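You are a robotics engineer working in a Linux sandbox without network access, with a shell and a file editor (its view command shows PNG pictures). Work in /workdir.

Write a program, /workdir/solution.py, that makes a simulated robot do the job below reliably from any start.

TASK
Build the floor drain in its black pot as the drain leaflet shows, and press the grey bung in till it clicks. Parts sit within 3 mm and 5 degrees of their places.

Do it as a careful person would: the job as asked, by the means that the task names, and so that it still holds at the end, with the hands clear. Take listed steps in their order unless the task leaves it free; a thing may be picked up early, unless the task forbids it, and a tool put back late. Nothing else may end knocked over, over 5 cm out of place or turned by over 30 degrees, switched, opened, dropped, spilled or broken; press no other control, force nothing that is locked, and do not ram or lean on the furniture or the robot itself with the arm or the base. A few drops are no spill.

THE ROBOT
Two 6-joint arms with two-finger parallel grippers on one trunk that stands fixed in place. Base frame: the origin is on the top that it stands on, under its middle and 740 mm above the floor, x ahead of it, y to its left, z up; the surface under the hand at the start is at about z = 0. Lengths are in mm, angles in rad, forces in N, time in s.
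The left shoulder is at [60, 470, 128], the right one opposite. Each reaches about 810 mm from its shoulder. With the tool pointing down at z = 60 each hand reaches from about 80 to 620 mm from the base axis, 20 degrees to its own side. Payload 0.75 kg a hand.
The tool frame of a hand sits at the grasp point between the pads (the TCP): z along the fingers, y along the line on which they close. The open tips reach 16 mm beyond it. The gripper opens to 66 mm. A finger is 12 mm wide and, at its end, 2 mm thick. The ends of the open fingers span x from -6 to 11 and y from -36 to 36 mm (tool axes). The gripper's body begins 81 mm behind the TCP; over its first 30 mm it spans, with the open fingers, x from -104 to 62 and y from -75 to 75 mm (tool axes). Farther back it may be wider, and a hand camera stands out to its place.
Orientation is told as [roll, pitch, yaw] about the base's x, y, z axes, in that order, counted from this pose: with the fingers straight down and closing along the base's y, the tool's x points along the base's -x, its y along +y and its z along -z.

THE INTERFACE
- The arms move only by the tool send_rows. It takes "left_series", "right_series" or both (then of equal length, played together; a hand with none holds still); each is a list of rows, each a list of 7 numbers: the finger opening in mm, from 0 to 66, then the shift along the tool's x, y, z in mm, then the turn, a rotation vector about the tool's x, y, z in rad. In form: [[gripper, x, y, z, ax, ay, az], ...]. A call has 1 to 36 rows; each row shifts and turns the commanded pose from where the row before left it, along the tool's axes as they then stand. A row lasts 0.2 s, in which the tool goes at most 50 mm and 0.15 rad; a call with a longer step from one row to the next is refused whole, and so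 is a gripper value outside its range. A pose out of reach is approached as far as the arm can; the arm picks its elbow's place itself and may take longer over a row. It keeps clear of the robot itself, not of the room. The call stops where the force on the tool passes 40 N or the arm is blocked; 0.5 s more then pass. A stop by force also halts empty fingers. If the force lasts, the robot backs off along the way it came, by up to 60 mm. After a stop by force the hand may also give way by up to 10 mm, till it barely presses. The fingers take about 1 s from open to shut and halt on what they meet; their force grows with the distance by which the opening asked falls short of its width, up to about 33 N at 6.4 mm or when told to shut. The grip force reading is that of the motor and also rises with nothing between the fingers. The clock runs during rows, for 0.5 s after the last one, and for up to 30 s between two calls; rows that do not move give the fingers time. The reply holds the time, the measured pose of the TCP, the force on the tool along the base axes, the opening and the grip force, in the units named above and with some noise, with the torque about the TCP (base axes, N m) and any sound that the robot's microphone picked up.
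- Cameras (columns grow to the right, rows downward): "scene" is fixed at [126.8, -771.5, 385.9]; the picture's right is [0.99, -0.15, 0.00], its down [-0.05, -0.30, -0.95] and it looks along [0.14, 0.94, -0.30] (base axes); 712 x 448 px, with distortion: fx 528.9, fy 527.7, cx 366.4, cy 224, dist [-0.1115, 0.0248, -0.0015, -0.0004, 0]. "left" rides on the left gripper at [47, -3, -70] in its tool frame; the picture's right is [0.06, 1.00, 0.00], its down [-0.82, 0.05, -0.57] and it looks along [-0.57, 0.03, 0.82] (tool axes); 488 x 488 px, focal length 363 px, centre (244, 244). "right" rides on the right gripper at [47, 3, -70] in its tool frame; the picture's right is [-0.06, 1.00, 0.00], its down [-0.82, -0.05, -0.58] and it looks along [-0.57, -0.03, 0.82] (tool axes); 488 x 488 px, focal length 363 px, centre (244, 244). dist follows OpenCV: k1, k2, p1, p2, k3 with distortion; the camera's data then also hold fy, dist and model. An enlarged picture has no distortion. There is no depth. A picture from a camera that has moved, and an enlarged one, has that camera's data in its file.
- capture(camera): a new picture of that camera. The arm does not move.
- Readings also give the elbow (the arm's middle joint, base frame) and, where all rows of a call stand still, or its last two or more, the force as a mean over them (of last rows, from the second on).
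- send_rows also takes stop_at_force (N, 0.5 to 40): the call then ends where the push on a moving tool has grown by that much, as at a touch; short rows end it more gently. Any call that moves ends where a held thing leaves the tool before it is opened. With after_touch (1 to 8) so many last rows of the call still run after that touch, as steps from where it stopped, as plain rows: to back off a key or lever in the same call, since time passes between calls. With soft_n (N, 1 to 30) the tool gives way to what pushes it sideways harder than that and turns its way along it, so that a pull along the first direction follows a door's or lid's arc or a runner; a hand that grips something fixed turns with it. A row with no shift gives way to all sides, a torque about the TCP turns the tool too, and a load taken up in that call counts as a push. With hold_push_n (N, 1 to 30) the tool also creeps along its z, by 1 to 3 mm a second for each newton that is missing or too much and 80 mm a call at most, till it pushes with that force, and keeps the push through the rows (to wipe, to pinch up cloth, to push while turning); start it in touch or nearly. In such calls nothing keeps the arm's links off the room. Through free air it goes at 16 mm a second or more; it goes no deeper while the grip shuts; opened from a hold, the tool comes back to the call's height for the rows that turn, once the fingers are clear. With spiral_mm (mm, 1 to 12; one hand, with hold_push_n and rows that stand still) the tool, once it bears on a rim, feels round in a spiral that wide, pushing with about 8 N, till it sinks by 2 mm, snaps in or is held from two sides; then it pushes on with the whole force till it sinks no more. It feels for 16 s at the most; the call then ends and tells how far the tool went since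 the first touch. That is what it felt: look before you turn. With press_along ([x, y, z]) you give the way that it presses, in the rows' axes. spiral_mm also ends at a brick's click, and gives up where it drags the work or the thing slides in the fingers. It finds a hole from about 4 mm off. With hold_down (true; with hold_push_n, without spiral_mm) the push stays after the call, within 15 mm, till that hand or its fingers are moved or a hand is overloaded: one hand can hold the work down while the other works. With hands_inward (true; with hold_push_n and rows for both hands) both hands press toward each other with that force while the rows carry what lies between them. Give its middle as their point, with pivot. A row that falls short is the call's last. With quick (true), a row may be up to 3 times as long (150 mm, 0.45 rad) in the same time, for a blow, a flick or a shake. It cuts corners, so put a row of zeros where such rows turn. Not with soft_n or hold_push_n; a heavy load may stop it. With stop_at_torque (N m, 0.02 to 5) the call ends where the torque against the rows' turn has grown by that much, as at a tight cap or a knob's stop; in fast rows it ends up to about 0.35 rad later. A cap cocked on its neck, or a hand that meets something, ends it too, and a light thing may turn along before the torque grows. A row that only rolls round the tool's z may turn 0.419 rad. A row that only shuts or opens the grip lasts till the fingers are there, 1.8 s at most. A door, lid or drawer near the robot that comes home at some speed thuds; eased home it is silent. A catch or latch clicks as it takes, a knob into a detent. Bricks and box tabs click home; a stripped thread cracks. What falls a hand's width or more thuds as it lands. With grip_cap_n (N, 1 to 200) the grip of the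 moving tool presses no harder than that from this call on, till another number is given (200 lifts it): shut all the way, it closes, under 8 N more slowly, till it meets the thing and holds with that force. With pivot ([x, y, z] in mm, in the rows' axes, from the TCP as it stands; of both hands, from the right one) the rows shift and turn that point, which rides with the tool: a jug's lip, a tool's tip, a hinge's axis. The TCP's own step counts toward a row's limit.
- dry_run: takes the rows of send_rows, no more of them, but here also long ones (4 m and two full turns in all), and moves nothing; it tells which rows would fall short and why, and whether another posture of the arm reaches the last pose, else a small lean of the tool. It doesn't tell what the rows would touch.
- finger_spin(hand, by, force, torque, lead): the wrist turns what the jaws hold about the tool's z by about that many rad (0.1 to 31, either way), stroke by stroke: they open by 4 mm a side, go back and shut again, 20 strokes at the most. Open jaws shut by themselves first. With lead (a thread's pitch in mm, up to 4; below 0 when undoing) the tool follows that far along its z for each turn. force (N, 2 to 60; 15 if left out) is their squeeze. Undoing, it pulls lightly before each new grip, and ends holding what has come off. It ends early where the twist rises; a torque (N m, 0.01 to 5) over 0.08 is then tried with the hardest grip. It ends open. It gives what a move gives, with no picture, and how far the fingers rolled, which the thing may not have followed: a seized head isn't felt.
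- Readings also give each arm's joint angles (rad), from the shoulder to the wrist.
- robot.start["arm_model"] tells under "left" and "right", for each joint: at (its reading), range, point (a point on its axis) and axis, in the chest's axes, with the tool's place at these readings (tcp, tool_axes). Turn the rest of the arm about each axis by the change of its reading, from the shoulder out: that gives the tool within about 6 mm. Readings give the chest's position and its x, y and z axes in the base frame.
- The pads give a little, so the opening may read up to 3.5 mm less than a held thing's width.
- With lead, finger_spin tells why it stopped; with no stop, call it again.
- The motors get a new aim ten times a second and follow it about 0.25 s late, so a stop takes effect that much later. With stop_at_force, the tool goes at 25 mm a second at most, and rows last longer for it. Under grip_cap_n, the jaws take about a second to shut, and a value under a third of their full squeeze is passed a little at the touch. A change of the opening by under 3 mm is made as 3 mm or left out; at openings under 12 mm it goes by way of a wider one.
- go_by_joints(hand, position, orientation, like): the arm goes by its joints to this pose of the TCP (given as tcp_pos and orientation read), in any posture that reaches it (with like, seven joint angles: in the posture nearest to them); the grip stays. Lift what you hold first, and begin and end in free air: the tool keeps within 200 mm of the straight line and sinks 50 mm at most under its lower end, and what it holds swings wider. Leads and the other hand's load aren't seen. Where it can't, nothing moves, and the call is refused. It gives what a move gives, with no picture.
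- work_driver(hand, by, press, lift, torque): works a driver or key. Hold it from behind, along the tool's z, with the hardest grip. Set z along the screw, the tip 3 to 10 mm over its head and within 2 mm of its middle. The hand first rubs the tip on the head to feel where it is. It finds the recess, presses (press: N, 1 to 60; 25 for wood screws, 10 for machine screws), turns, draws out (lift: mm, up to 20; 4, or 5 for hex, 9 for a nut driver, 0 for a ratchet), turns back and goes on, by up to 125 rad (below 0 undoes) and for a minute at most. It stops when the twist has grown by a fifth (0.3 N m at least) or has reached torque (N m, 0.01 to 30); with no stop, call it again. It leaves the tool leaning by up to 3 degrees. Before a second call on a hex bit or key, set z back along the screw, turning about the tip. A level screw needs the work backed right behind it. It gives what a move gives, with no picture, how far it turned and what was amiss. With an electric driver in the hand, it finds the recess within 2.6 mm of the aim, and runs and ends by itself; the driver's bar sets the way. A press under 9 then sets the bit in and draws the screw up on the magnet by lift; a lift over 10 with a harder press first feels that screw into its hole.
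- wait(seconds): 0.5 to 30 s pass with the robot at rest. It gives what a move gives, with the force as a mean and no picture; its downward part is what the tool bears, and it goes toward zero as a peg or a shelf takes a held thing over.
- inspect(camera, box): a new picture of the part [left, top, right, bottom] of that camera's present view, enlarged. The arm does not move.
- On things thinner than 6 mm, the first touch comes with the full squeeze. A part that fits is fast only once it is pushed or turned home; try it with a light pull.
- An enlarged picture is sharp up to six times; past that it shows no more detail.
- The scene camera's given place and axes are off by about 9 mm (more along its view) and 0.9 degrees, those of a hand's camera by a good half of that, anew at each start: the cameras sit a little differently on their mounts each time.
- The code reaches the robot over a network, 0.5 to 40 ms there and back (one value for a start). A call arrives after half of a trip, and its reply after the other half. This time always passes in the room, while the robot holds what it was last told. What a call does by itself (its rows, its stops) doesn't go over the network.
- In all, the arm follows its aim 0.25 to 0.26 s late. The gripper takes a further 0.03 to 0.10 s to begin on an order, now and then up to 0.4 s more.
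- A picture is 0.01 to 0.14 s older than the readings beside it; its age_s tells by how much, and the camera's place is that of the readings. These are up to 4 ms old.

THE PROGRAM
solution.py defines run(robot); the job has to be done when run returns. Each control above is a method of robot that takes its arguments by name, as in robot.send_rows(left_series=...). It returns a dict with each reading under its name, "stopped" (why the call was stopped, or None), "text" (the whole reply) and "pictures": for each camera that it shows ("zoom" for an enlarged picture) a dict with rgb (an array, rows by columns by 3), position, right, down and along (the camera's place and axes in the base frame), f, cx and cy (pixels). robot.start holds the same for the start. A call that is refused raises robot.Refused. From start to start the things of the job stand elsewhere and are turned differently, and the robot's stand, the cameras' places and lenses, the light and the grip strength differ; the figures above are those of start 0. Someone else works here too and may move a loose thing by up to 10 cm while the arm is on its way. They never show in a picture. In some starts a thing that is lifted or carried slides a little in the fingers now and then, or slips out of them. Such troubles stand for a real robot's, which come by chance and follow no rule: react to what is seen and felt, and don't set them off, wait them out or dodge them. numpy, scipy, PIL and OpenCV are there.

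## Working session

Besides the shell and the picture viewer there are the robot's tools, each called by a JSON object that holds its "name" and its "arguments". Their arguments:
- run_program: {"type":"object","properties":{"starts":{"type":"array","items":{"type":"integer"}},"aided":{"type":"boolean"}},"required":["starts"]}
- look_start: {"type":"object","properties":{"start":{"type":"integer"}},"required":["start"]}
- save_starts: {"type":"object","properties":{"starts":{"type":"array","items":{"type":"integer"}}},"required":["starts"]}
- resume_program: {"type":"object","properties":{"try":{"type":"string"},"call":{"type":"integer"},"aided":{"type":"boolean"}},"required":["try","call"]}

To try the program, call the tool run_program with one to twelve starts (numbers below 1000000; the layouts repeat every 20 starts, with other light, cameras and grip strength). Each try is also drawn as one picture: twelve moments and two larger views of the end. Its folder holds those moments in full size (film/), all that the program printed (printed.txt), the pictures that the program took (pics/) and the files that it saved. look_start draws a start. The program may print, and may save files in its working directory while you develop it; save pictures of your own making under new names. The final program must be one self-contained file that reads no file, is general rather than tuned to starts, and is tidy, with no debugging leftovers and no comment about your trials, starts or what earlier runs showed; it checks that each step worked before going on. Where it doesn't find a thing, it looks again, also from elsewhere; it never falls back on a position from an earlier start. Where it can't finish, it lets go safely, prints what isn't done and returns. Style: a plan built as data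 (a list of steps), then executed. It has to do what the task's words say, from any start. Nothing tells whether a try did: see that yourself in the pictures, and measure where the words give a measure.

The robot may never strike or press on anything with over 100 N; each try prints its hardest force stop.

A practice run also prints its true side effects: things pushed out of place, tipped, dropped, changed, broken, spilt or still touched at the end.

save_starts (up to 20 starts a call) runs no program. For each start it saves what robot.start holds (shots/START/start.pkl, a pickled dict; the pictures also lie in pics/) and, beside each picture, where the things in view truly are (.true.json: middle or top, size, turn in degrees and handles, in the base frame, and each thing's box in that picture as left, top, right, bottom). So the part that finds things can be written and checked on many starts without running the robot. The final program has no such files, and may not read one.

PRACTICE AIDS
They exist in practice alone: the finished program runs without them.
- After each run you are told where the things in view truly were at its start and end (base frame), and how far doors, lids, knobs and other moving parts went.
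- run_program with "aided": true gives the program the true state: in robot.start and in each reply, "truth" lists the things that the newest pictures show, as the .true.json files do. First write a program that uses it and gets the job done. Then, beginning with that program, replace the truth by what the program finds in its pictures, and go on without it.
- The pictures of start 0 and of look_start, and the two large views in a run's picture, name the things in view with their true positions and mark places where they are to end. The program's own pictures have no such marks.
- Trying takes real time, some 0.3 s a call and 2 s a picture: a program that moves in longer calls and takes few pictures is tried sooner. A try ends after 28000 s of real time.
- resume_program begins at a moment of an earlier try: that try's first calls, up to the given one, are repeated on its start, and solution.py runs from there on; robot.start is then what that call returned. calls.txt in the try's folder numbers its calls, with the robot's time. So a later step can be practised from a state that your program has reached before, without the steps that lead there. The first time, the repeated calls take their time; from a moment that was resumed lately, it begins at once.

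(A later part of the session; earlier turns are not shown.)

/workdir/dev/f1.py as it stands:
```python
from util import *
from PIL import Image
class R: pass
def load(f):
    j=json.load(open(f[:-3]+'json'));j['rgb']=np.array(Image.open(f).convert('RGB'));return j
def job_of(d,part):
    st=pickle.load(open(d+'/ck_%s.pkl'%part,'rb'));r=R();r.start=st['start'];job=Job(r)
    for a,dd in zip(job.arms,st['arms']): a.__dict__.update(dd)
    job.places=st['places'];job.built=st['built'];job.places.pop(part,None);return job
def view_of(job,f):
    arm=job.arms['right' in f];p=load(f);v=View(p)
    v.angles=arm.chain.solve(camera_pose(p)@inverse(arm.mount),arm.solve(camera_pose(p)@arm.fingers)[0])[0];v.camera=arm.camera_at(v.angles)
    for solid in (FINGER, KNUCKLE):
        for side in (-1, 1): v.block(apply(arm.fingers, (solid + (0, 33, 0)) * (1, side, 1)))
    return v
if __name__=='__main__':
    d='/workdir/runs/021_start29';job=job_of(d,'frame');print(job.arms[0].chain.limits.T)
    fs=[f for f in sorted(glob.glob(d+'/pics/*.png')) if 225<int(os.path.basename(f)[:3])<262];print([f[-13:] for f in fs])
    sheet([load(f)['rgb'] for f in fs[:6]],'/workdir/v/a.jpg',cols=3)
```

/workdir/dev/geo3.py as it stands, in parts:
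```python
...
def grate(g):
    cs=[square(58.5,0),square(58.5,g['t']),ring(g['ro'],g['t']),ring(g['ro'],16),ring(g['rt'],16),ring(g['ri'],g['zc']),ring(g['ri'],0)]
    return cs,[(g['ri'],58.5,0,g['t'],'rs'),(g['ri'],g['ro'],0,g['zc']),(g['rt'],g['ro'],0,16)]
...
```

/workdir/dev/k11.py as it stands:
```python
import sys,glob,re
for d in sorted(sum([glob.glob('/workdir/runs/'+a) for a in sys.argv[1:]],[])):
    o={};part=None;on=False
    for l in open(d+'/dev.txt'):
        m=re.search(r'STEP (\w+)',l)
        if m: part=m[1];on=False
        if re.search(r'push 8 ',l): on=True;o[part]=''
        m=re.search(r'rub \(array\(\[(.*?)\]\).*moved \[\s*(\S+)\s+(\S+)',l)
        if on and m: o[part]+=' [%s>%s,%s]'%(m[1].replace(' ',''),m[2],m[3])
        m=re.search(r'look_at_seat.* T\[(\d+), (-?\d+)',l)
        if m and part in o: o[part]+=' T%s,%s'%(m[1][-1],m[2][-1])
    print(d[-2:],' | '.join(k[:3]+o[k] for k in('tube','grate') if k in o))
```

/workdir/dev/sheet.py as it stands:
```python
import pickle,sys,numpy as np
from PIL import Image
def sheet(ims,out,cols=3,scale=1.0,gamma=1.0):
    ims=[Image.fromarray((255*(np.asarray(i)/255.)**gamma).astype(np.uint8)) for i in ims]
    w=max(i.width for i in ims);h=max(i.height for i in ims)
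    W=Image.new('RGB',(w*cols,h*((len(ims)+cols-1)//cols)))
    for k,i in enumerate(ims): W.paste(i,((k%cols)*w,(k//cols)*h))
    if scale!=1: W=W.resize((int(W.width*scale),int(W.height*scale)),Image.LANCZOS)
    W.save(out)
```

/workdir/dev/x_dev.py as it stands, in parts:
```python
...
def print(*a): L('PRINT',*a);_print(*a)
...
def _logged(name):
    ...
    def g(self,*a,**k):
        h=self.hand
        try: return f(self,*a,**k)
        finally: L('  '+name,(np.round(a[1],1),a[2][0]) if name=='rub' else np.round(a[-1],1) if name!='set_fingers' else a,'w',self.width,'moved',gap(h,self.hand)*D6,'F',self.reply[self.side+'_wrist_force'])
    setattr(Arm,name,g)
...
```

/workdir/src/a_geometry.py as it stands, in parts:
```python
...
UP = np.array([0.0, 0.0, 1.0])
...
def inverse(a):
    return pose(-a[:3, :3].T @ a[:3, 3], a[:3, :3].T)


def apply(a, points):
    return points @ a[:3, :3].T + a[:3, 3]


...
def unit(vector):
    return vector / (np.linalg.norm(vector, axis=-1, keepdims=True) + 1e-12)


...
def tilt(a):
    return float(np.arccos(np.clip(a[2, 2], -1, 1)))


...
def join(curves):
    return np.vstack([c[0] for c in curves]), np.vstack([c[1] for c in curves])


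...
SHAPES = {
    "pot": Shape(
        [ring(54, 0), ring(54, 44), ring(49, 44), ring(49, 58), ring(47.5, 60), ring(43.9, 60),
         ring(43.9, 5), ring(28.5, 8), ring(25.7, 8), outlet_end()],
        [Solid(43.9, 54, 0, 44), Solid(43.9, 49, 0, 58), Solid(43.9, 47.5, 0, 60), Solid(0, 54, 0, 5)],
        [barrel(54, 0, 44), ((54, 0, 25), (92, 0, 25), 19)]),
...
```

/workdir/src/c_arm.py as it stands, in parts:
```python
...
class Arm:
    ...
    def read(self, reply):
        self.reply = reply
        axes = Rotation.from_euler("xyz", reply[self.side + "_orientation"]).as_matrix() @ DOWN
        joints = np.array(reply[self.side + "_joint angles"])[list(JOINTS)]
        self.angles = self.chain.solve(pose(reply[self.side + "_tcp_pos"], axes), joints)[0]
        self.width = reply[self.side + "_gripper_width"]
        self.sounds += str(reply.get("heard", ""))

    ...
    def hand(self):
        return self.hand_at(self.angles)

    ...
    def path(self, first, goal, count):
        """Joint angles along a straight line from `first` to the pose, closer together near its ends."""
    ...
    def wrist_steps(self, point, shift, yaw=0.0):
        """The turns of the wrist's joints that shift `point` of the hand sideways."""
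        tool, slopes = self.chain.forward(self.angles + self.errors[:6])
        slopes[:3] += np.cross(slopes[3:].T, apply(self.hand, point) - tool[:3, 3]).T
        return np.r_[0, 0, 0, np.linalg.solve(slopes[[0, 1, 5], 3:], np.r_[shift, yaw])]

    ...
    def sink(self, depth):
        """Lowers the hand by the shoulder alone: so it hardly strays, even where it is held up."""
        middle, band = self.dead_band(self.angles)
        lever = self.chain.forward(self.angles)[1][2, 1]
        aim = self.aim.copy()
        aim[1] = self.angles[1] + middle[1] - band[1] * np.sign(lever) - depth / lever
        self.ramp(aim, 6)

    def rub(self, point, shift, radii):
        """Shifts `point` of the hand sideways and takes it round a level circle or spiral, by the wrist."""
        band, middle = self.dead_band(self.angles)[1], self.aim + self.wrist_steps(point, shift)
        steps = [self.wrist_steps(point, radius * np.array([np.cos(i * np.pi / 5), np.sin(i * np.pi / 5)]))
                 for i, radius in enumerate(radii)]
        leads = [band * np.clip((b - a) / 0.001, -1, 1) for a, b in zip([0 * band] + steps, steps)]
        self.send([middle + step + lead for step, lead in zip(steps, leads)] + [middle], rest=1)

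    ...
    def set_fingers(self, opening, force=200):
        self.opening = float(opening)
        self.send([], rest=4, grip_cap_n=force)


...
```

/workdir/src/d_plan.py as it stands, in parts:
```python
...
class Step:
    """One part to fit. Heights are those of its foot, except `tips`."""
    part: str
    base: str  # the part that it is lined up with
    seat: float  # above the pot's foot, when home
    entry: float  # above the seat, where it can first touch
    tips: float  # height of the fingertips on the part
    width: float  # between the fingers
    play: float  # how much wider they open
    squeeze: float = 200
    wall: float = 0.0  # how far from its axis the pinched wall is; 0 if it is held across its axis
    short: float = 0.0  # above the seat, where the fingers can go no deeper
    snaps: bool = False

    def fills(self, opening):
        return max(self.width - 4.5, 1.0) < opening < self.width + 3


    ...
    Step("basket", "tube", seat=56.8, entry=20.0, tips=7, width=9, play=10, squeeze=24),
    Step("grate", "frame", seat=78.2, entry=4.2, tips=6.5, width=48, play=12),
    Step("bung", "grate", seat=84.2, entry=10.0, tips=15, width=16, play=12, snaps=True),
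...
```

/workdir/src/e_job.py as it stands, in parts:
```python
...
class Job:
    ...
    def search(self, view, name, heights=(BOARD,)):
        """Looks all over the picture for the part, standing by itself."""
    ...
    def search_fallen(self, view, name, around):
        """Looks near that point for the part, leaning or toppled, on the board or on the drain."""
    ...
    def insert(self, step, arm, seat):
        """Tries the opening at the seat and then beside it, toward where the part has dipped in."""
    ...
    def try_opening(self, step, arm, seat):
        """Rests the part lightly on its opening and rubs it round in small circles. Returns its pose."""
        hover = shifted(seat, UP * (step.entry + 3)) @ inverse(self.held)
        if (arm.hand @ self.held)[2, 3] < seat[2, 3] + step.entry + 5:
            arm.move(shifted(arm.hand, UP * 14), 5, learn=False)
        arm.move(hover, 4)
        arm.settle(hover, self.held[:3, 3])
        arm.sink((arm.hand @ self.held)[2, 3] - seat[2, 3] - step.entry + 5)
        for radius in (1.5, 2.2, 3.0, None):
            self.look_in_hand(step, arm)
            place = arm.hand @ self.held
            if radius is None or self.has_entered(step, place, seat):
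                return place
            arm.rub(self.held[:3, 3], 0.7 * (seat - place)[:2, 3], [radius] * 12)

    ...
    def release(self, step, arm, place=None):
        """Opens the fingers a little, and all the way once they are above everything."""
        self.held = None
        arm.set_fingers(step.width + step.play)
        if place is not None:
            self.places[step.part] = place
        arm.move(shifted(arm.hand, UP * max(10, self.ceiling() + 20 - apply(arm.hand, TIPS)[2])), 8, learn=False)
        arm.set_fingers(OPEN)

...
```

```bash
cd /workdir/dev; cat > k13.py <<'E'
from util import *
import re,collections
FL={'tube':49,'grate':4,'bung':13,'basket':3};E=collections.defaultdict(list)
for d in sorted(glob.glob('/workdir/runs/02[145]_start*')):
    if not os.path.exists(d+'/ck_bung.pkl'): continue
    S=[s for s in pickle.load(open(d+'/shots.pkl','rb')) if s['who']!='lead'];L=open(d+'/dev.txt').read()
    fing=pickle.load(open(d+'/ck_bung.pkl','rb'))['arms'][1]['fingers']
    for n in FL:
        c=[s for s in S if s['name']==n and s['who']=='look_at_seat'];h=[s for s in S if s['name']==n and s['who']=='look_in_hand']
        if not c or not h: continue
        c,h=c[-1],h[-1];hand=h['camera']@fing
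        low=min(apply(inverse(h['place'])@hand,np.array([(-1.5,0,16),(8.4,0,16)]))[:,2])-FL[n]
        m=[m for m in re.finditer(r'\[(\d+) \d+s\]   set_fingers .* moved \[\s*(\S+)\s+(\S+).*F \[.*, (\S+)\]',L) if int(m[1])>h['n']][0]
        if int(m[1])>h['n']+1: continue
        y=hand[:2,1];x=hand[:2,0];mid=UP*SHAPES[n].height/2;sh=(apply(c['place'],mid)-apply(h['place'],mid))[:2];hs=np.array([float(m[2]),float(m[3])])
        E[n].append([low,hs@y,sh@y,hs@x,sh@x,float(m[4])])
for n,a in E.items():
    a=np.array(sorted(a));print(n,'rms',np.sqrt((a**2).mean(0)))
    for j,k in enumerate(['gap','hand y','part y']): print('  %-7s'%k,' '.join('%4.1f'%v for v in a[:,j]))
E
python k13.py
```

```text
tube rms [2.29 1.49 0.48 0.31 0.41 2.49]
  gap      0.4  0.6  0.6  0.6  0.7  0.7  1.0  1.0  1.2  1.3  1.5  1.5  1.7  1.8  1.8  2.0  2.1  2.4  3.0  7.8
  hand y   4.6 -0.1  0.3  4.0 -0.5 -0.1  2.5  0.0 -0.3 -0.0  0.2  0.5 -0.0  0.1  0.2 -0.4  0.5 -0.2  0.0  0.4
  part y  -0.7  0.1  0.4 -1.5  0.6  0.4 -0.6  0.1  0.1 -0.4 -0.1 -0.3  0.5  0.1  0.1 -0.4  0.3  0.1 -0.2  0.3
grate rms [2.45 0.97 0.53 0.32 0.36 2.54]
  gap      0.1  0.1  0.2  0.2  0.2  0.4  0.5  0.6  0.7  0.9  1.4  1.4  1.5  1.6  1.6  2.0  2.2  2.3  3.5  5.7  7.3
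  hand y  -0.3  3.4 -0.1 -2.1  0.1 -0.0 -1.3 -1.1  0.0  0.3 -0.5 -0.2  0.1 -0.4 -0.1  0.0  0.1 -0.1  0.1  0.5  0.3
  part y   0.4 -0.8  0.4  0.5  0.5 -0.2  0.7  0.6  0.3  0.3  0.7  0.0  0.4 -0.2  0.3  0.5  0.6 -0.7  0.9  0.7  0.4
bung rms [1.81 3.03 0.97 0.6  0.4  5.39]
  gap      0.1  0.3  0.3  0.3  0.3  0.4  0.4  0.4  0.5  0.6  0.6  0.7  0.7  0.7  0.7  0.9  0.9  1.2  1.3  1.4  1.7  2.4  3.4  4.4  5.7
  hand y   3.0  0.9  5.6  1.9 -5.2 -1.8 -5.1 -3.3  4.1  3.5  0.0 -3.0  1.3 -3.9  0.2 -4.7  4.9 -1.3  3.8  0.3 -0.0 -0.3  0.3 -0.5  0.3
  part y  -2.3 -0.6 -0.3 -1.5  0.5  0.7  1.4  0.0 -0.4 -1.3 -0.5  0.5 -0.8  1.4  0.3  0.2 -0.9  1.9 -1.1 -1.3  0.3 -0.2  0.5  0.2 -0.2
basket rms [3.75 0.59 0.64 0.35 0.81 1.47]
  gap     -9.3  0.4  0.5  1.6  2.0  2.1  2.3  2.3  2.6  2.7  2.9  2.9  3.1  3.1  3.3  3.3  3.5  3.9  4.0  4.5  5.3  6.2
  hand y   0.2  2.5  0.1  0.0  0.4  0.1  0.0 -0.4  0.1 -0.3  0.0  0.7  0.1  0.3 -0.3  0.0  0.0 -0.1 -0.1 -0.2 -0.0  0.1
  part y   1.3 -1.9  1.2 -0.2  0.9  0.4  0.2  0.4 -0.1 -0.4  0.2  0.1  0.6  0.2  0.2 -0.4 -0.2  0.2 -0.3 -0.3 -0.2  0.2
```

```bash
cd /workdir/dev; cat > k14.py <<'E'
from util import *
import re
A=[]
for d in sorted(glob.glob('/workdir/runs/02[145]_start*')):
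    if not os.path.exists(d+'/ck_tube.pkl'): continue
    S=[s for s in pickle.load(open(d+'/shots.pkl','rb')) if s['who']!='lead'];L=open(d+'/dev.txt').read()
    fing=pickle.load(open(d+'/ck_tube.pkl','rb'))['arms'][0]['fingers'];pot=pickle.load(open(d+'/ck_cup.pkl','rb'))['places']['pot']
    c=[s for s in S if s['name']=='frame' and s['who']=='look_at_seat'][-1];h=[s for s in S if s['name']=='frame' and s['who']=='look_in_hand'][-1];hand=h['camera']@fing
    low=min(apply(inverse(h['place'])@hand,np.array([(-1.5,0,16),(8.4,0,16)]))[:,2])-18.4
    m=[m for m in re.finditer(r'\[(\d+) \d+s\]   set_fingers .* moved \[\s*(\S+)\s+(\S+).*F \[.*, (\S+)\]',L) if int(m[1])>h['n']][0]
    out=unit((hand-h['place'])[:2,3]);hs=np.array([float(m[2]),float(m[3])]);o=(c['place']-pot)[:2,3]
    A.append([low,hs@out,o@out,o[0]*-out[1]+o[1]*out[0],(h['place']-pot)[:2,3]@out,*o])
a=np.array(sorted(A))
for j,k in enumerate(['gap','hand out','end out','end side','last out','x','y']): print('%-8s'%k,' '.join('%4.1f'%v for v in a[:,j]),'| %.2f'%a[:,j].mean())
E
python k14.py
```

```text
gap       1.4  2.0  2.2  2.6  2.6  2.8  2.8  2.9  3.1  3.1  3.2  3.2  3.3  3.6  3.9  4.3  4.4  4.6  4.7  4.7  5.2  6.2  6.4  7.1  7.8  8.1  9.7 | 4.28
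hand out  0.1  0.1  0.2 -0.5  0.0 -0.2  0.1  0.1  0.4  0.8 -1.6  0.1 -0.9 -0.5 -0.1  0.2  0.1 -0.2  0.1  0.1  0.4 -0.0  0.5 -0.4  0.2  0.1 -0.1 | -0.04
end out   0.6  1.3  0.5  1.1  1.1  0.1 -1.0  0.6 -0.1  0.6 -0.7 -0.1 -1.1  0.9 -0.0  0.5  1.1 -0.9  1.1  1.4  0.6 -0.9  0.6  0.2  0.2  0.3  1.1 | 0.33
end side -2.1 -1.3 -1.7 -1.7 -0.4  0.3  0.6  0.4 -1.3 -1.1 -0.4 -1.4  0.9 -0.6  1.3 -1.4 -0.1  2.1  1.4  1.8 -0.7 -1.2 -1.5  1.1  1.1  0.2 -0.1 | -0.21
last out  0.0  0.8 -0.8  0.3  0.7 -0.1 -0.6 -0.4 -0.9 -0.4  0.1 -1.2 -0.3  0.7  0.8 -1.2 -0.7 -1.0  0.2  0.4 -1.1 -2.0 -0.6  0.9  0.7  0.1  0.4 | -0.20
x        -0.6 -1.3 -0.6 -1.1 -1.1 -0.1 -1.0 -0.6  0.1 -0.6 -0.7  0.1 -1.0  0.9  0.1 -0.6 -1.1 -0.8 -1.3 -1.7 -0.6  0.8 -0.6  0.3 -0.2  0.3 -1.1 | -0.54
y         2.1  1.3  1.7  1.7  0.3 -0.3  0.7 -0.4  1.3  1.0 -0.4  1.4  0.9 -0.6  1.3  1.4  0.0  2.1  1.2  1.5  0.7  1.2  1.4  1.1 -1.1  0.2  0.1 | 0.81
```

```bash
cd /workdir; python - <<'E'
def sub(p,*pairs):
    s=open(p).read()
    for a,b in pairs:
        assert a in s,(p,a)
        s=s.replace(a,b)
    open(p,'w').write(s)
sub('src/c_arm.py',
 ('''"""Lowers the hand by the shoulder alone: so it hardly strays, even where it is held up."""''','''"""Lowers or raises the hand by the shoulder alone: so it hardly strays, even where it is held up."""'''),
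 ("band[1] * np.sign(lever) - depth / lever","band[1] * np.sign(depth / lever) - depth / lever"),
 ('''    def rub(self, point, shift, radii):
        """Shifts `point` of the hand sideways and takes it round a level circle or spiral, by the wrist."""''',
  '''    def rub(self, point, shift, radii, wiggle=0.0):
        """Shifts `point` of the hand sideways and takes it round a level circle or spiral, by the wrist."""'''),
 ('''        steps = [self.wrist_steps(point, radius * np.array([np.cos(i * np.pi / 5), np.sin(i * np.pi / 5)]))
                 for i, radius in enumerate(radii)]
''','''        steps = [self.wrist_steps(point, radius * np.array([np.cos(a), np.sin(a)]), wiggle * np.sin(1.7 * a))
                 for a, radius in zip(np.arange(len(radii)) * np.pi / 5, radii)]
'''))
sub('src/d_plan.py',
 ("    snaps: bool = False\n","    wiggle: float = 0.0  # how far it is turned to and fro to find a square opening\n    snaps: bool = False\n"),
 ("tips=6.5, width=48, play=12)","tips=6.5, width=48, play=12, wiggle=0.014)"))
sub('src/e_job.py',
 ("[radius] * 12)","[radius] * 12, step.wiggle)"),
 ('''        """Opens the fingers a little, and all the way once they are above everything."""
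        self.held = None
''','''        """Opens the fingers bit by bit as they rise: tips that rest on a part would drag it along."""
        self.held = None
        if step.width > 12 and step.fills(arm.width):
            arm.set_fingers(arm.width + 3.5)
            arm.sink(-4)
'''))
E
sed -i 's/(np.round(a\[1\],1),a\[2\]\[0\])/(np.round(a[1],1),float(a[2][0]))/' dev/x_dev.py
cat > dev/ends.py <<'E'
import sys;sys.path.insert(0,'/workdir/dev')
from util import *
AX=[(310,0),(310,0),(310,-50),(210,0),(310,50),(260,50),(260,50),(260,50),(210,0),(210,0),(260,50),(310,0),(260,50),(210,0),(310,0),(310,0),(310,0),(260,50),(260,50),(310,0)]
for d in sorted(sum([glob.glob('/workdir/runs/'+a) for a in sys.argv[1:]],[])):
    if not os.path.exists(d+'/shots.pkl'): continue
    S=[s for s in pickle.load(open(d+'/shots.pkl','rb')) if s['who']!='lead' and s['truth']];ax=np.array(AX[int(d.split('start')[1])%20]);o=''
    for n in('cup','frame','tube','basket','grate','bung'):
        q=[s for s in S if s['name']==n and s['who']=='look_at_seat']
        if q: t=q[-1]['truth'];o+=' %s %2d,%2d'%(n[:3],*(t['centre'][:2]-ax))+(' t%d'%t['tilt'] if t['tilt'] else '')
    print(d[-11:].replace('_start',':'),o)
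E
./mk.sh dev/x_dev.py; awk 'length>120{print FILENAME": "FNR}' src/*.py
```

```text
1429 solution.py
```

{"name": "run_program", "arguments": {"starts": [44,55,56,57,58,59,60,61], "aided": true}}

```text
start 44: the program ran to its end; ended at 542 s after 351 calls; force stops 0; side effects: none; picture: runs/026_start44/film.png
truly, at the start (base frame, mm): trap cup middle [193.0, 151.0, 33.0], turned 26.0 degrees; rubber collar middle [222.0, 314.0, 18.0], turned -95.0 degrees; square frame middle [420.0, 250.0, 28.0], turned -90.0 degrees; dip tube middle [255.0, -85.0, 40.0], turned -90.0 degrees; hair basket middle [245.0, -210.0, 19.0], turned -90.0 degrees; steel grate middle [415.0, -95.0, 26.0], turned -90.0 degrees; hose bung middle [334.0, -235.0, 25.0], turned 87.0 degrees; drain pot middle [329.0, 50.0, 40.0], turned -90.0 degrees; drain board middle [340.0, 50.0, 13.0], turned -90.0 degrees; drain leaflet middle [618.0, -13.0, 133.0], turned -91.0 degrees; microfibre cloth middle [409.0, -433.0, 20.0], its own corners [[382.0, -333.0, 3.0], [389.0, -473.0, 2.0], [377.0, -526.0, 27.0], [500.0, -321.0, 2.0]], 31% lying open
truly, at the end (base frame, mm): trap cup middle [310.0, 50.0, 38.0], turned 25.0 degrees; square frame middle [309.0, 52.0, 74.0], turned -180.0 degrees; dip tube middle [309.0, 52.0, 57.0], turned -81.0 degrees; steel grate middle [309.0, 51.0, 96.0], turned -90.0 degrees; hose bung middle [309.0, 51.0, 109.0], turned 109.0 degrees; microfibre cloth middle [409.0, -433.0, 20.0], its own corners [[382.0, -333.0, 3.0], [389.0, -473.0, 2.0], [377.0, -526.0, 27.0], [500.0, -321.0, 2.0]], 31% lying open; drain pot middle [329.0, 50.0, 40.0], turned -90.0 degrees; drain board middle [340.0, 50.0, 13.0], turned -90.0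 degrees
The drain is built and its bung has clicked in.

start 55: the program ran to its end; ended at 592 s after 389 calls; force stops 0; side effects: none; picture: runs/026_start55/film.png
truly, at the start (base frame, mm): trap cup middle [198.0, 82.0, 33.0], turned 95.0 degrees; rubber collar middle [167.0, 260.0, 16.0], turned -115.0 degrees; square frame middle [420.0, 200.0, 28.0], turned -90.0 degrees; dip tube middle [255.0, -135.0, 40.0], turned -90.0 degrees; hair basket middle [245.0, -260.0, 19.0], turned -90.0 degrees; steel grate middle [415.0, -145.0, 26.0], turned -90.0 degrees; hose bung middle [425.0, -262.0, 25.0], turned -136.0 degrees; drain pot middle [329.0, 0.0, 40.0], turned -90.0 degrees; drain board middle [340.0, 0.0, 13.0], turned -90.0 degrees; drain leaflet middle [613.0, 11.0, 133.0], turned -89.0 degrees; microfibre cloth middle [409.0, -483.0, 20.0], its own corners [[382.0, -383.0, 3.0], [389.0, -523.0, 2.0], [377.0, -576.0, 27.0], [500.0, -371.0, 2.0]], 31% lying open
truly, at the end (base frame, mm): trap cup middle [309.0, 1.0, 38.0], turned 114.0 degrees; square frame middle [309.0, 0.0, 74.0], turned -180.0 degrees; dip tube middle [309.0, 0.0, 57.0], turned -79.0 degrees; hair basket middle [309.0, 1.0, 76.0], turned -60.0 degrees; steel grate middle [310.0, 0.0, 96.0], turned 0.0 degrees; hose bung middle [310.0, 0.0, 109.0], turned -102.0 degrees; microfibre cloth middle [409.0, -483.0, 20.0], its own corners [[382.0, -383.0, 3.0], [389.0, -523.0, 2.0], [377.0, -576.0, 27.0], [500.0, -371.0, 2.0]], 31% lying open; drain pot middle [329.0, 0.0, 40.0], turned -90.0 degrees
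The drain is built and its bung has clicked in.

start 56: the program ran to its end; ended at 558 s after 369 calls; force stops 0; side effects: none; picture: runs/026_start56/film.png
truly, at the start (base frame, mm): trap cup middle [201.0, -22.0, 33.0], turned 19.0 degrees; rubber collar middle [269.0, 309.0, 18.0], turned 126.0 degrees; square frame middle [420.0, 200.0, 28.0], turned -90.0 degrees; dip tube middle [255.0, -135.0, 40.0], turned -90.0 degrees; hair basket middle [245.0, -260.0, 19.0], turned -90.0 degrees; steel grate middle [415.0, -145.0, 26.0], turned -90.0 degrees; hose bung middle [424.0, -267.0, 25.0], turned 38.0 degrees; drain pot middle [329.0, 0.0, 40.0], turned -90.0 degrees; drain board middle [340.0, 0.0, 13.0], turned -90.0 degrees; drain leaflet middle [614.0, -5.0, 133.0], turned -91.0 degrees; microfibre cloth middle [409.0, -483.0, 20.0], its own corners [[382.0, -383.0, 3.0], [389.0, -523.0, 2.0], [377.0, -576.0, 27.0], [500.0, -371.0, 2.0]], 31% lying open
truly, at the end (base frame, mm): trap cup middle [309.0, 0.0, 38.0], turned 22.0 degrees; square frame middle [309.0, 0.0, 74.0], turned -179.0 degrees; dip tube middle [309.0, 1.0, 57.0], turned -80.0 degrees; hair basket middle [309.0, 0.0, 76.0], turned -59.0 degrees; steel grate middle [309.0, 0.0, 96.0], turned 0.0 degrees; hose bung middle [309.0, 0.0, 109.0], turned 71.0 degrees; microfibre cloth middle [409.0, -483.0, 20.0], its own corners [[382.0, -383.0, 3.0], [389.0, -523.0, 2.0], [377.0, -576.0, 27.0], [500.0, -371.0, 2.0]], 31% lying open; drain pot middle [329.0, 0.0, 40.0], turned -90.0 degrees
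The drain is built and its bung has clicked in.

start 57: the program ran to its end; ended at 674 s after 454 calls; force stops 0; side effects: none; picture: runs/026_start57/film.png
truly, at the start (base frame, mm): trap cup middle [160.0, 106.0, 33.0], turned 62.0 degrees; rubber collar middle [150.0, 288.0, 18.0], turned -79.0 degrees; square frame middle [330.0, 230.0, 28.0], turned -71.0 degrees; dip tube middle [205.0, -85.0, 40.0], turned -90.0 degrees; hair basket middle [195.0, -210.0, 19.0], turned -90.0 degrees; steel grate middle [365.0, -95.0, 26.0], turned -90.0 degrees; hose bung middle [271.0, -198.0, 25.0], turned 82.0 degrees; drain pot middle [279.0, 50.0, 40.0], turned -90.0 degrees; drain board middle [290.0, 50.0, 13.0], turned -90.0 degrees; drain leaflet middle [560.0, 50.0, 133.0], turned -90.0 degrees; microfibre cloth middle [359.0, -433.0, 20.0], its own corners [[332.0, -333.0, 3.0], [339.0, -473.0, 2.0], [327.0, -526.0, 27.0], [450.0, -321.0, 2.0]], 31% lying open
truly, at the end (base frame, mm): trap cup middle [260.0, 51.0, 38.0], turned 63.0 degrees; square frame middle [259.0, 51.0, 74.0], turned -89.0 degrees; dip tube middle [260.0, 52.0, 57.0], turned -89.0 degrees; steel grate middle [260.0, 51.0, 96.0], turned -89.0 degrees; hose bung middle [260.0, 51.0, 109.0], turned 56.0 degrees; microfibre cloth middle [359.0, -433.0, 20.0], its own corners [[332.0, -333.0, 3.0], [339.0, -473.0, 2.0], [327.0, -526.0, 27.0], [450.0, -321.0, 2.0]], 31% lying open; drain pot middle [279.0, 50.0, 40.0], turned -90.0 degrees; drain board middle [290.0, 50.0, 13.0], turned -90.0 degrees
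The grate: stopped in row 8 (right hand): the held thing left the tool; the commanded pose is now the measured one.
The drain is built and its bung has clicked in.

start 58: the program ran to its end; ended at 531 s after 349 calls; force stops 0; side effects: none; picture: runs/026_start58/film.png
truly, at the start (base frame, mm): trap cup middle [117.0, 193.0, 29.0], turned 97.0 degrees; rubber collar middle [210.0, 295.0, 18.0], turned -90.0 degrees; square frame middle [370.0, 250.0, 28.0], turned -90.0 degrees; dip tube middle [205.0, -85.0, 40.0], turned -90.0 degrees; hair basket middle [195.0, -210.0, 19.0], turned -90.0 degrees; steel grate middle [365.0, -95.0, 26.0], turned -90.0 degrees; hose bung middle [312.0, -248.0, 25.0], turned 43.0 degrees; drain pot middle [279.0, 50.0, 40.0], turned -90.0 degrees; drain board middle [290.0, 50.0, 13.0], turned -90.0 degrees; drain leaflet middle [564.0, 28.0, 133.0], turned -89.0 degrees; microfibre cloth middle [359.0, -433.0, 20.0], its own corners [[332.0, -333.0, 3.0], [339.0, -473.0, 2.0], [327.0, -526.0, 27.0], [450.0, -321.0, 2.0]], 31% lying open
truly, at the end (base frame, mm): trap cup middle [259.0, 50.0, 38.0], turned 158.0 degrees; square frame middle [259.0, 50.0, 74.0], turned -180.0 degrees; dip tube middle [259.0, 50.0, 57.0], turned -80.0 degrees; steel grate middle [259.0, 49.0, 96.0], turned -89.0 degrees; hose bung middle [259.0, 49.0, 109.0], turned 125.0 degrees; microfibre cloth middle [359.0, -433.0, 20.0], its own corners [[332.0, -333.0, 3.0], [339.0, -473.0, 2.0], [327.0, -526.0, 27.0], [450.0, -321.0, 2.0]], 31% lying open; drain pot middle [279.0, 50.0, 40.0], turned -90.0 degrees; drain board middle [290.0, 50.0, 13.0], turned -90.0 degrees
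The drain is built and its bung has clicked in.

start 59: the program ran to its end; ended at 580 s after 384 calls; force stops 0; side effects: none; picture: runs/026_start59/film.png
truly, at the start (base frame, mm): trap cup middle [209.0, 17.0, 33.0], turned -151.0 degrees; rubber collar middle [161.0, 242.0, 15.0], turned 145.0 degrees; square frame middle [420.0, 200.0, 28.0], turned -90.0 degrees; dip tube middle [255.0, -135.0, 40.0], turned -90.0 degrees; hair basket middle [245.0, -260.0, 19.0], turned -90.0 degrees; steel grate middle [369.0, -189.0, 24.0], turned 91.0 degrees; hose bung middle [230.0, -327.0, 25.0], turned -66.0 degrees; drain pot middle [329.0, 0.0, 40.0], turned -90.0 degrees; drain board middle [340.0, 0.0, 13.0], turned -90.0 degrees; microfibre cloth middle [409.0, -483.0, 20.0], its own corners [[382.0, -383.0, 3.0], [389.0, -523.0, 2.0], [377.0, -576.0, 27.0], [500.0, -371.0, 2.0]], 31% lying open; drain leaflet middle [610.0, 0.0, 133.0], turned -90.0 degrees
truly, at the end (base frame, mm): trap cup middle [310.0, 1.0, 38.0], turned -170.0 degrees; square frame middle [309.0, 1.0, 74.0], turned -179.0 degrees; dip tube middle [308.0, 1.0, 57.0], turned -79.0 degrees; hair basket middle [308.0, 0.0, 76.0], turned -78.0 degrees; steel grate middle [308.0, 1.0, 96.0], turned 91.0 degrees; hose bung middle [308.0, 1.0, 109.0], turned -45.0 degrees; microfibre cloth middle [409.0, -483.0, 20.0], its own corners [[382.0, -383.0, 3.0], [389.0, -523.0, 2.0], [377.0, -576.0, 27.0], [500.0, -371.0, 2.0]], 31% lying open; drain pot middle [329.0, 0.0, 40.0], turned -90.0 degrees
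The drain is built and its bung has clicked in.

start 60: the program ran to its end; ended at 563 s after 356 calls; force stops 0; side effects: none; picture: runs/026_start60/film.png
truly, at the start (base frame, mm): trap cup middle [303.0, 187.0, 33.0], turned -16.0 degrees; rubber collar middle [194.0, 256.0, 18.0], turned 12.0 degrees; square frame middle [420.0, 200.0, 28.0], turned -90.0 degrees; dip tube middle [255.0, -135.0, 40.0], turned -90.0 degrees; hair basket middle [245.0, -260.0, 19.0], turned -90.0 degrees; steel grate middle [415.0, -145.0, 26.0], turned -90.0 degrees; hose bung middle [317.0, -263.0, 25.0], turned 27.0 degrees; drain pot middle [329.0, 0.0, 40.0], turned -90.0 degrees; drain board middle [340.0, 0.0, 13.0], turned -90.0 degrees; microfibre cloth middle [409.0, -483.0, 20.0], its own corners [[382.0, -383.0, 3.0], [389.0, -523.0, 2.0], [377.0, -576.0, 27.0], [500.0, -371.0, 2.0]], 31% lying open; drain leaflet middle [610.0, 0.0, 133.0], turned -90.0 degrees
truly, at the end (base frame, mm): trap cup middle [310.0, 0.0, 38.0], turned -20.0 degrees; square frame middle [309.0, 0.0, 74.0], turned -90.0 degrees; dip tube middle [308.0, -1.0, 57.0], turned -70.0 degrees; steel grate middle [309.0, 0.0, 96.0], turned 0.0 degrees; hose bung middle [309.0, 0.0, 109.0], turned 57.0 degrees; microfibre cloth middle [409.0, -483.0, 20.0], its own corners [[382.0, -383.0, 3.0], [389.0, -523.0, 2.0], [377.0, -576.0, 27.0], [500.0, -371.0, 2.0]], 31% lying open; drain pot middle [329.0, 0.0, 40.0], turned -90.0 degrees
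The drain is built and its bung has clicked in.

start 61: the program ran to its end; ended at 530 s after 345 calls; force stops 0; side effects: none; picture: runs/026_start61/film.png
truly, at the start (base frame, mm): trap cup middle [203.0, 155.0, 33.0], turned 146.0 degrees; rubber collar middle [212.0, 272.0, 18.0], turned -100.0 degrees; square frame middle [420.0, 200.0, 28.0], turned -90.0 degrees; dip tube middle [255.0, -135.0, 40.0], turned -90.0 degrees; hair basket middle [245.0, -260.0, 19.0], turned -90.0 degrees; steel grate middle [388.0, -159.0, 26.0], turned -99.0 degrees; hose bung middle [197.0, 11.0, 25.0], turned -61.0 degrees; drain pot middle [329.0, 0.0, 40.0], turned -90.0 degrees; drain board middle [340.0, 0.0, 13.0], turned -90.0 degrees; drain leaflet middle [617.0, -3.0, 133.0], turned -90.0 degrees; microfibre cloth middle [409.0, -483.0, 20.0], its own corners [[382.0, -383.0, 3.0], [389.0, -523.0, 2.0], [377.0, -576.0, 27.0], [500.0, -371.0, 2.0]], 31% lying open
truly, at the end (base frame, mm): square frame middle [309.0, 1.0, 74.0], turned -179.0 degrees; dip tube middle [309.0, 0.0, 57.0], turned -79.0 degrees; steel grate middle [310.0, 1.0, 96.0], turned -89.0 degrees; hose bung middle [310.0, 1.0, 109.0], turned -130.0 degrees; microfibre cloth middle [409.0, -483.0, 20.0], its own corners [[382.0, -383.0, 3.0], [389.0, -523.0, 2.0], [377.0, -576.0, 27.0], [500.0, -371.0, 2.0]], 31% lying open; drain pot middle [329.0, 0.0, 40.0], turned -90.0 degrees
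The drain is built and its bung has clicked in.
```

```bash
cd /workdir; python dev/stats.py '026*' | tail -11; python dev/k11.py '026*' | cut -c1-60 | head -0; for s in 44 55 56 57 58 59 60 61; do grep -h -A1 "set_fingers (1[6-9]\.\|set_fingers (5[01]\.[0-9]*,\|set_fingers (5[67]\." runs/026_start$s/dev.txt | grep -v '^--' | sed -E 's/.*(set_fingers|sink) (\S+) w ([0-9.]+) moved \[ *(\S+) +(\S+) +(\S+).*/\1 w\3 \4,\5,\6/; s/set_fingers //; s/sink w[0-9.]+/^/' | tr '\n' ' '; echo; done
```

```text
confirm grate 0.74/0.80 tube 0.73/0.78 cup 0.83/0.87 basket 0.84/0.88 collar 0.70/0.78 frame 0.33/0.76 bung 0.39/0.77
pick cup 0.79/0.84 collar 0.75/0.82 frame 0.71/0.77 tube 0.70/0.82 basket 0.76/0.85 grate 0.69/0.77 bung 0.58/0.73
look_in_hand cup 0.62/0.72 collar 0.46/0.59 frame 0.67/0.79 tube 0.72/0.79 basket 0.39/0.73 grate 0.75/0.82 bung 0.52/0.65
look_at_seat cup 0.61/0.69 collar 0.69/0.72 frame 0.71/0.75 tube 0.71/0.79 basket 0.68/0.81 grate 0.68/0.76 bung 0.67/0.75
cup     xy max 0.9 z -0.3..0.2 tilt 0.2  rubs [4 1 2 1]
collar  xy max 1.5 z -0.7..-0.0 tilt 0.7  rubs [6 1 0 0 0 0 1]
frame   xy max 2.1 z -0.2..0.6 tilt 0.4 yaw 0.8 rubs [6 2]
tube    xy max 1.9 z -0.2..0.6 tilt 0.3  rubs [1 1 5 1]
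basket  xy max 1.4 z -1.0..0.0 tilt 2.5  rubs [3 3 2]
grate   xy max 2.0 z -0.2..0.3 tilt 0.9 yaw 1.0 rubs [1 2 1 1 1 1 0 0 0 2]
bung    xy max 1.6 z -0.6..0.2 tilt 1.2  rubs [0 4 3 0 0 0 0 0 0 1]
w50.8 0.1,0.,-0.1 ^ -1.1,-0.9,2.4 w15.9 -0.5,0.6,-0.7 [140 223s]   settle 2 [-0.5  0.2 -1.8  0.2  0.4  0.3] w15.9 -5.7,-3.2,0.6 [158 250s]   move left [263.7  17.6 106. ] [ 2.7  3.1 -2.6  0.7 -0.   0.3] F [1.4, 1.6, -4.9] w57.3 0.1,-0.,-0. ^ -0.1,0.4,4.6 w51.6 0.6,-0.1,0.3 ^ -1.1,-1.,5.9 w18.5 0.8,-0.3,0.3 ^ -1.1,-1.,1.8 
w49.9 0.3,-0.1,-0.6 ^ -0.6,0.,0.3 w15.9 -0.1,0.7,-1.5 [153 247s]   settle 2 [ 0.2  0.8 -1.3  0.1  0.   0.1] w15.4 5.3,3.5,0.4 [170 274s]   move left [354.4  27.1 106. ] [-0.5  0.8 -0.6  0.3  0.1 -0.3] F [0.1, 0.3, -3.4] w57.4 -0.4,0.2,-0.2 ^ 0.1,-0.3,0.2 w50.8 -0.1,-0.2,-0.3 ^ -0.4,-0.4,5.9 w18.3 1.8,-0.5,-0.2 ^ -0.7,0.3,6.2 
w50.6 0.6,-0.4,-0.6 ^ -0.6,-0.,0.1 w16.3 -0.3,0.4,-2.2 [144 229s]   settle 2 [-0.5 -0.2 -1.3  0.   0.1 -0. ] w15.6 5.1,3.,0.1 [163 258s]   move left [352.8  26.2 106. ] [-1.4 -0.6  0.8 -0.3 -0.  -0.2] F [1.2, -1.3, -3.4] w57.1 -0.4,-0.3,-0.5 ^ 0.4,0.5,3.9 w51.6 1.5,0.1,-0.1 ^ -1.6,0.1,8.4 w17.5 1.3,0.,-0.2 ^ -0.6,-0.6,4.3 
w50.8 -0.4,0.3,-1. ^ -0.9,0.3,2.5 w15.8 -0.9,-0.,-0.2 [125 192s]   settle 2 [ 0.9  0.5 -1.6  0.2  0.2  0. ] w15.5 -5.8,-1.3,-0.3 [166 253s]   move left [199.3  38.8 106.1] [ 1.4  0.2 -1.1  0.3 -0.2  0.1] F [0.9, 0.3, -3.3] w57.2 0.1,0.1,-0.3 ^ 0.,-0.6,-0.3 w50.4 -0.4,-0.1,6.5 ^ 0.5,0.6,1.9 w17.6 0.2,-0.5,-0.1 ^ -0.4,0.3,6. 
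w50.7 0.7,0.3,-1.3 ^ 0.7,0.5,4.2 w16.6 -0.3,-0.,-1.3 [144 229s]   settle 5 [-0.2  0.3  1.2  0.  -0.4 -0.1] w15.6 3.3,1.9,0. [158 252s]   move left [305.1  77.5 106. ] [-0.3  0.1  0.9  0.2  0.1  0.1] F [0.8, -1.0, -3.3] w57.2 0.4,-0.4,-0.2 ^ -0.3,0.7,4.9 w51.5 0.9,-0.4,-1.4 ^ -1.,-0.2,13.4 w17.4 -0.3,-0.8,-0.1 ^ 0.3,0.5,4.7 
w49.8 -0.3,0.1,-0.3 ^ 0.4,-0.5,3.8 w16.2 -0.1,0.5,-1. [153 243s]   settle 2 [-0.2  0.7 -1.3  0.2  0.1 -0.1] w15.8 5.2,3.,0.2 [171 271s]   move left [356.4  27.7 106. ] [-3.6 -2.2 -1.  -0.2  0.  -0.3] F [-4.0, 2.9, -4.9] w56.2 -0.4,0.1,0.1 ^ 0.2,-0.7,1.3 w50.5 -0.5,-0.2,0.1 ^ 0.2,0.4,7.3 w17.5 -0.3,0.1,-0.1 ^ -0.3,-0.6,2.2 
w50.8 -0.5,-0.1,-0.6 ^ 0.1,0.7,0.3 w16.5 -0.9,-0.,-0.8 [142 232s]   settle 2 [ 0.3  0.1  0.1 -0.2 -0.3  0. ] w16.1 0.3,0.,-0.2 [160 262s]   move left [361.6  19.5 106.8] [-0.4 -1.3 -0.   0.1  0.1 -0.1] F [-1.5, 2.1, -3.5] w56.3 0.3,-0.3,-0.3 ^ -0.4,0.,0.6 w50.6 0.,0.,0. ^ -0.,-0.7,5.1 w17.6 0.3,-0.4,0.3 ^ -0.,0.4,3.9 
w51.0 -0.,-0.1,0.1 ^ -0.7,1.3,3.2 w15.6 -0.7,0.4,-0.7 [127 202s]   settle 2 [-0.5  0.3 -1.3 -0.  -0.  -0.1] w16.2 -0.3,0.6,0.4 [143 229s]   move left [354.6  24.  106. ] [-0.6  1.1 -3.8  0.7  0.4  0. ] F [-0.2, 0.6, -3.5] w57.3 0.4,-0.2,-0. ^ -0.7,0.6,2. w51.6 -0.2,0.,-0.2 ^ -0.1,0.1,0.9 w18.5 0.,0.,0.1 ^ 0.3,-0.4,3.2 
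```

```bash
cd /workdir/dev; cat > k15.py <<'E'
from f1 import *
for run,part,lo,hi in(('024_start41','grate',302,314),('023_start33','grate',0,0),('023_start34','grate',0,0)):
    d='/workdir/runs/'+run;L=open(d+'/dev.txt').read()
    import re
    m=re.search(r'\[(\d+) \d+s\] DROP grate.*(T\[.*)',L)
    calls=[l.split() for l in open(d+'/calls.txt')]
    n0=int(m[1]) if m else lo
    caps=[int(c[0]) for c in calls if c[-1]=='capture']
    fs=[f for f in sorted(glob.glob(d+'/pics/*.png')) if 'scene' not in f and not os.path.basename(f).startswith('000')]
    sel=[f for f,c in zip(fs,caps) if c>n0][:3]
    job=job_of(d,part);print(run,m[2] if m else '',len(fs),len(caps))
    T=np.array(eval(re.search(r'T(\[.*?\])',m[2])[1])) if m else np.array([319,-15,100])
    for f in sel:
        v=view_of(job,f);t=time.process_time();p=job.search_fallen(v,part,T+np.array([8,-10,0.]))
        print('  ',f[-13:],None if p is None else (apply(p,UP*8).round(0),round(57.3*tilt(p))),'%.0fs'%(time.process_time()-t))
E
python k15.py
```

```text
024_start41  95 95
   347_right.png (array([319., -14.,  99.]), 0) 16s
   351_right.png (array([319., -15.,  99.]), 0) 19s
   354_right.png (array([319., -14.,  99.]), 0) 18s
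023_start33 T[266, -78, 68] f10.0 y-89.0 t71 226 226
   404_right.png None 18s
   408_right.png (array([262., -77.,  68.]), 71) 19s
   411_right.png None 14s
023_start34 T[364, -94, 61] f10.0 y-89.0 t53 181 181
   422_right.png (array([371., -97.,  61.]), 52) 15s
   425_right.png (array([372., -97.,  61.]), 53) 18s
   428_right.png (array([371., -97.,  61.]), 53) 16s
```

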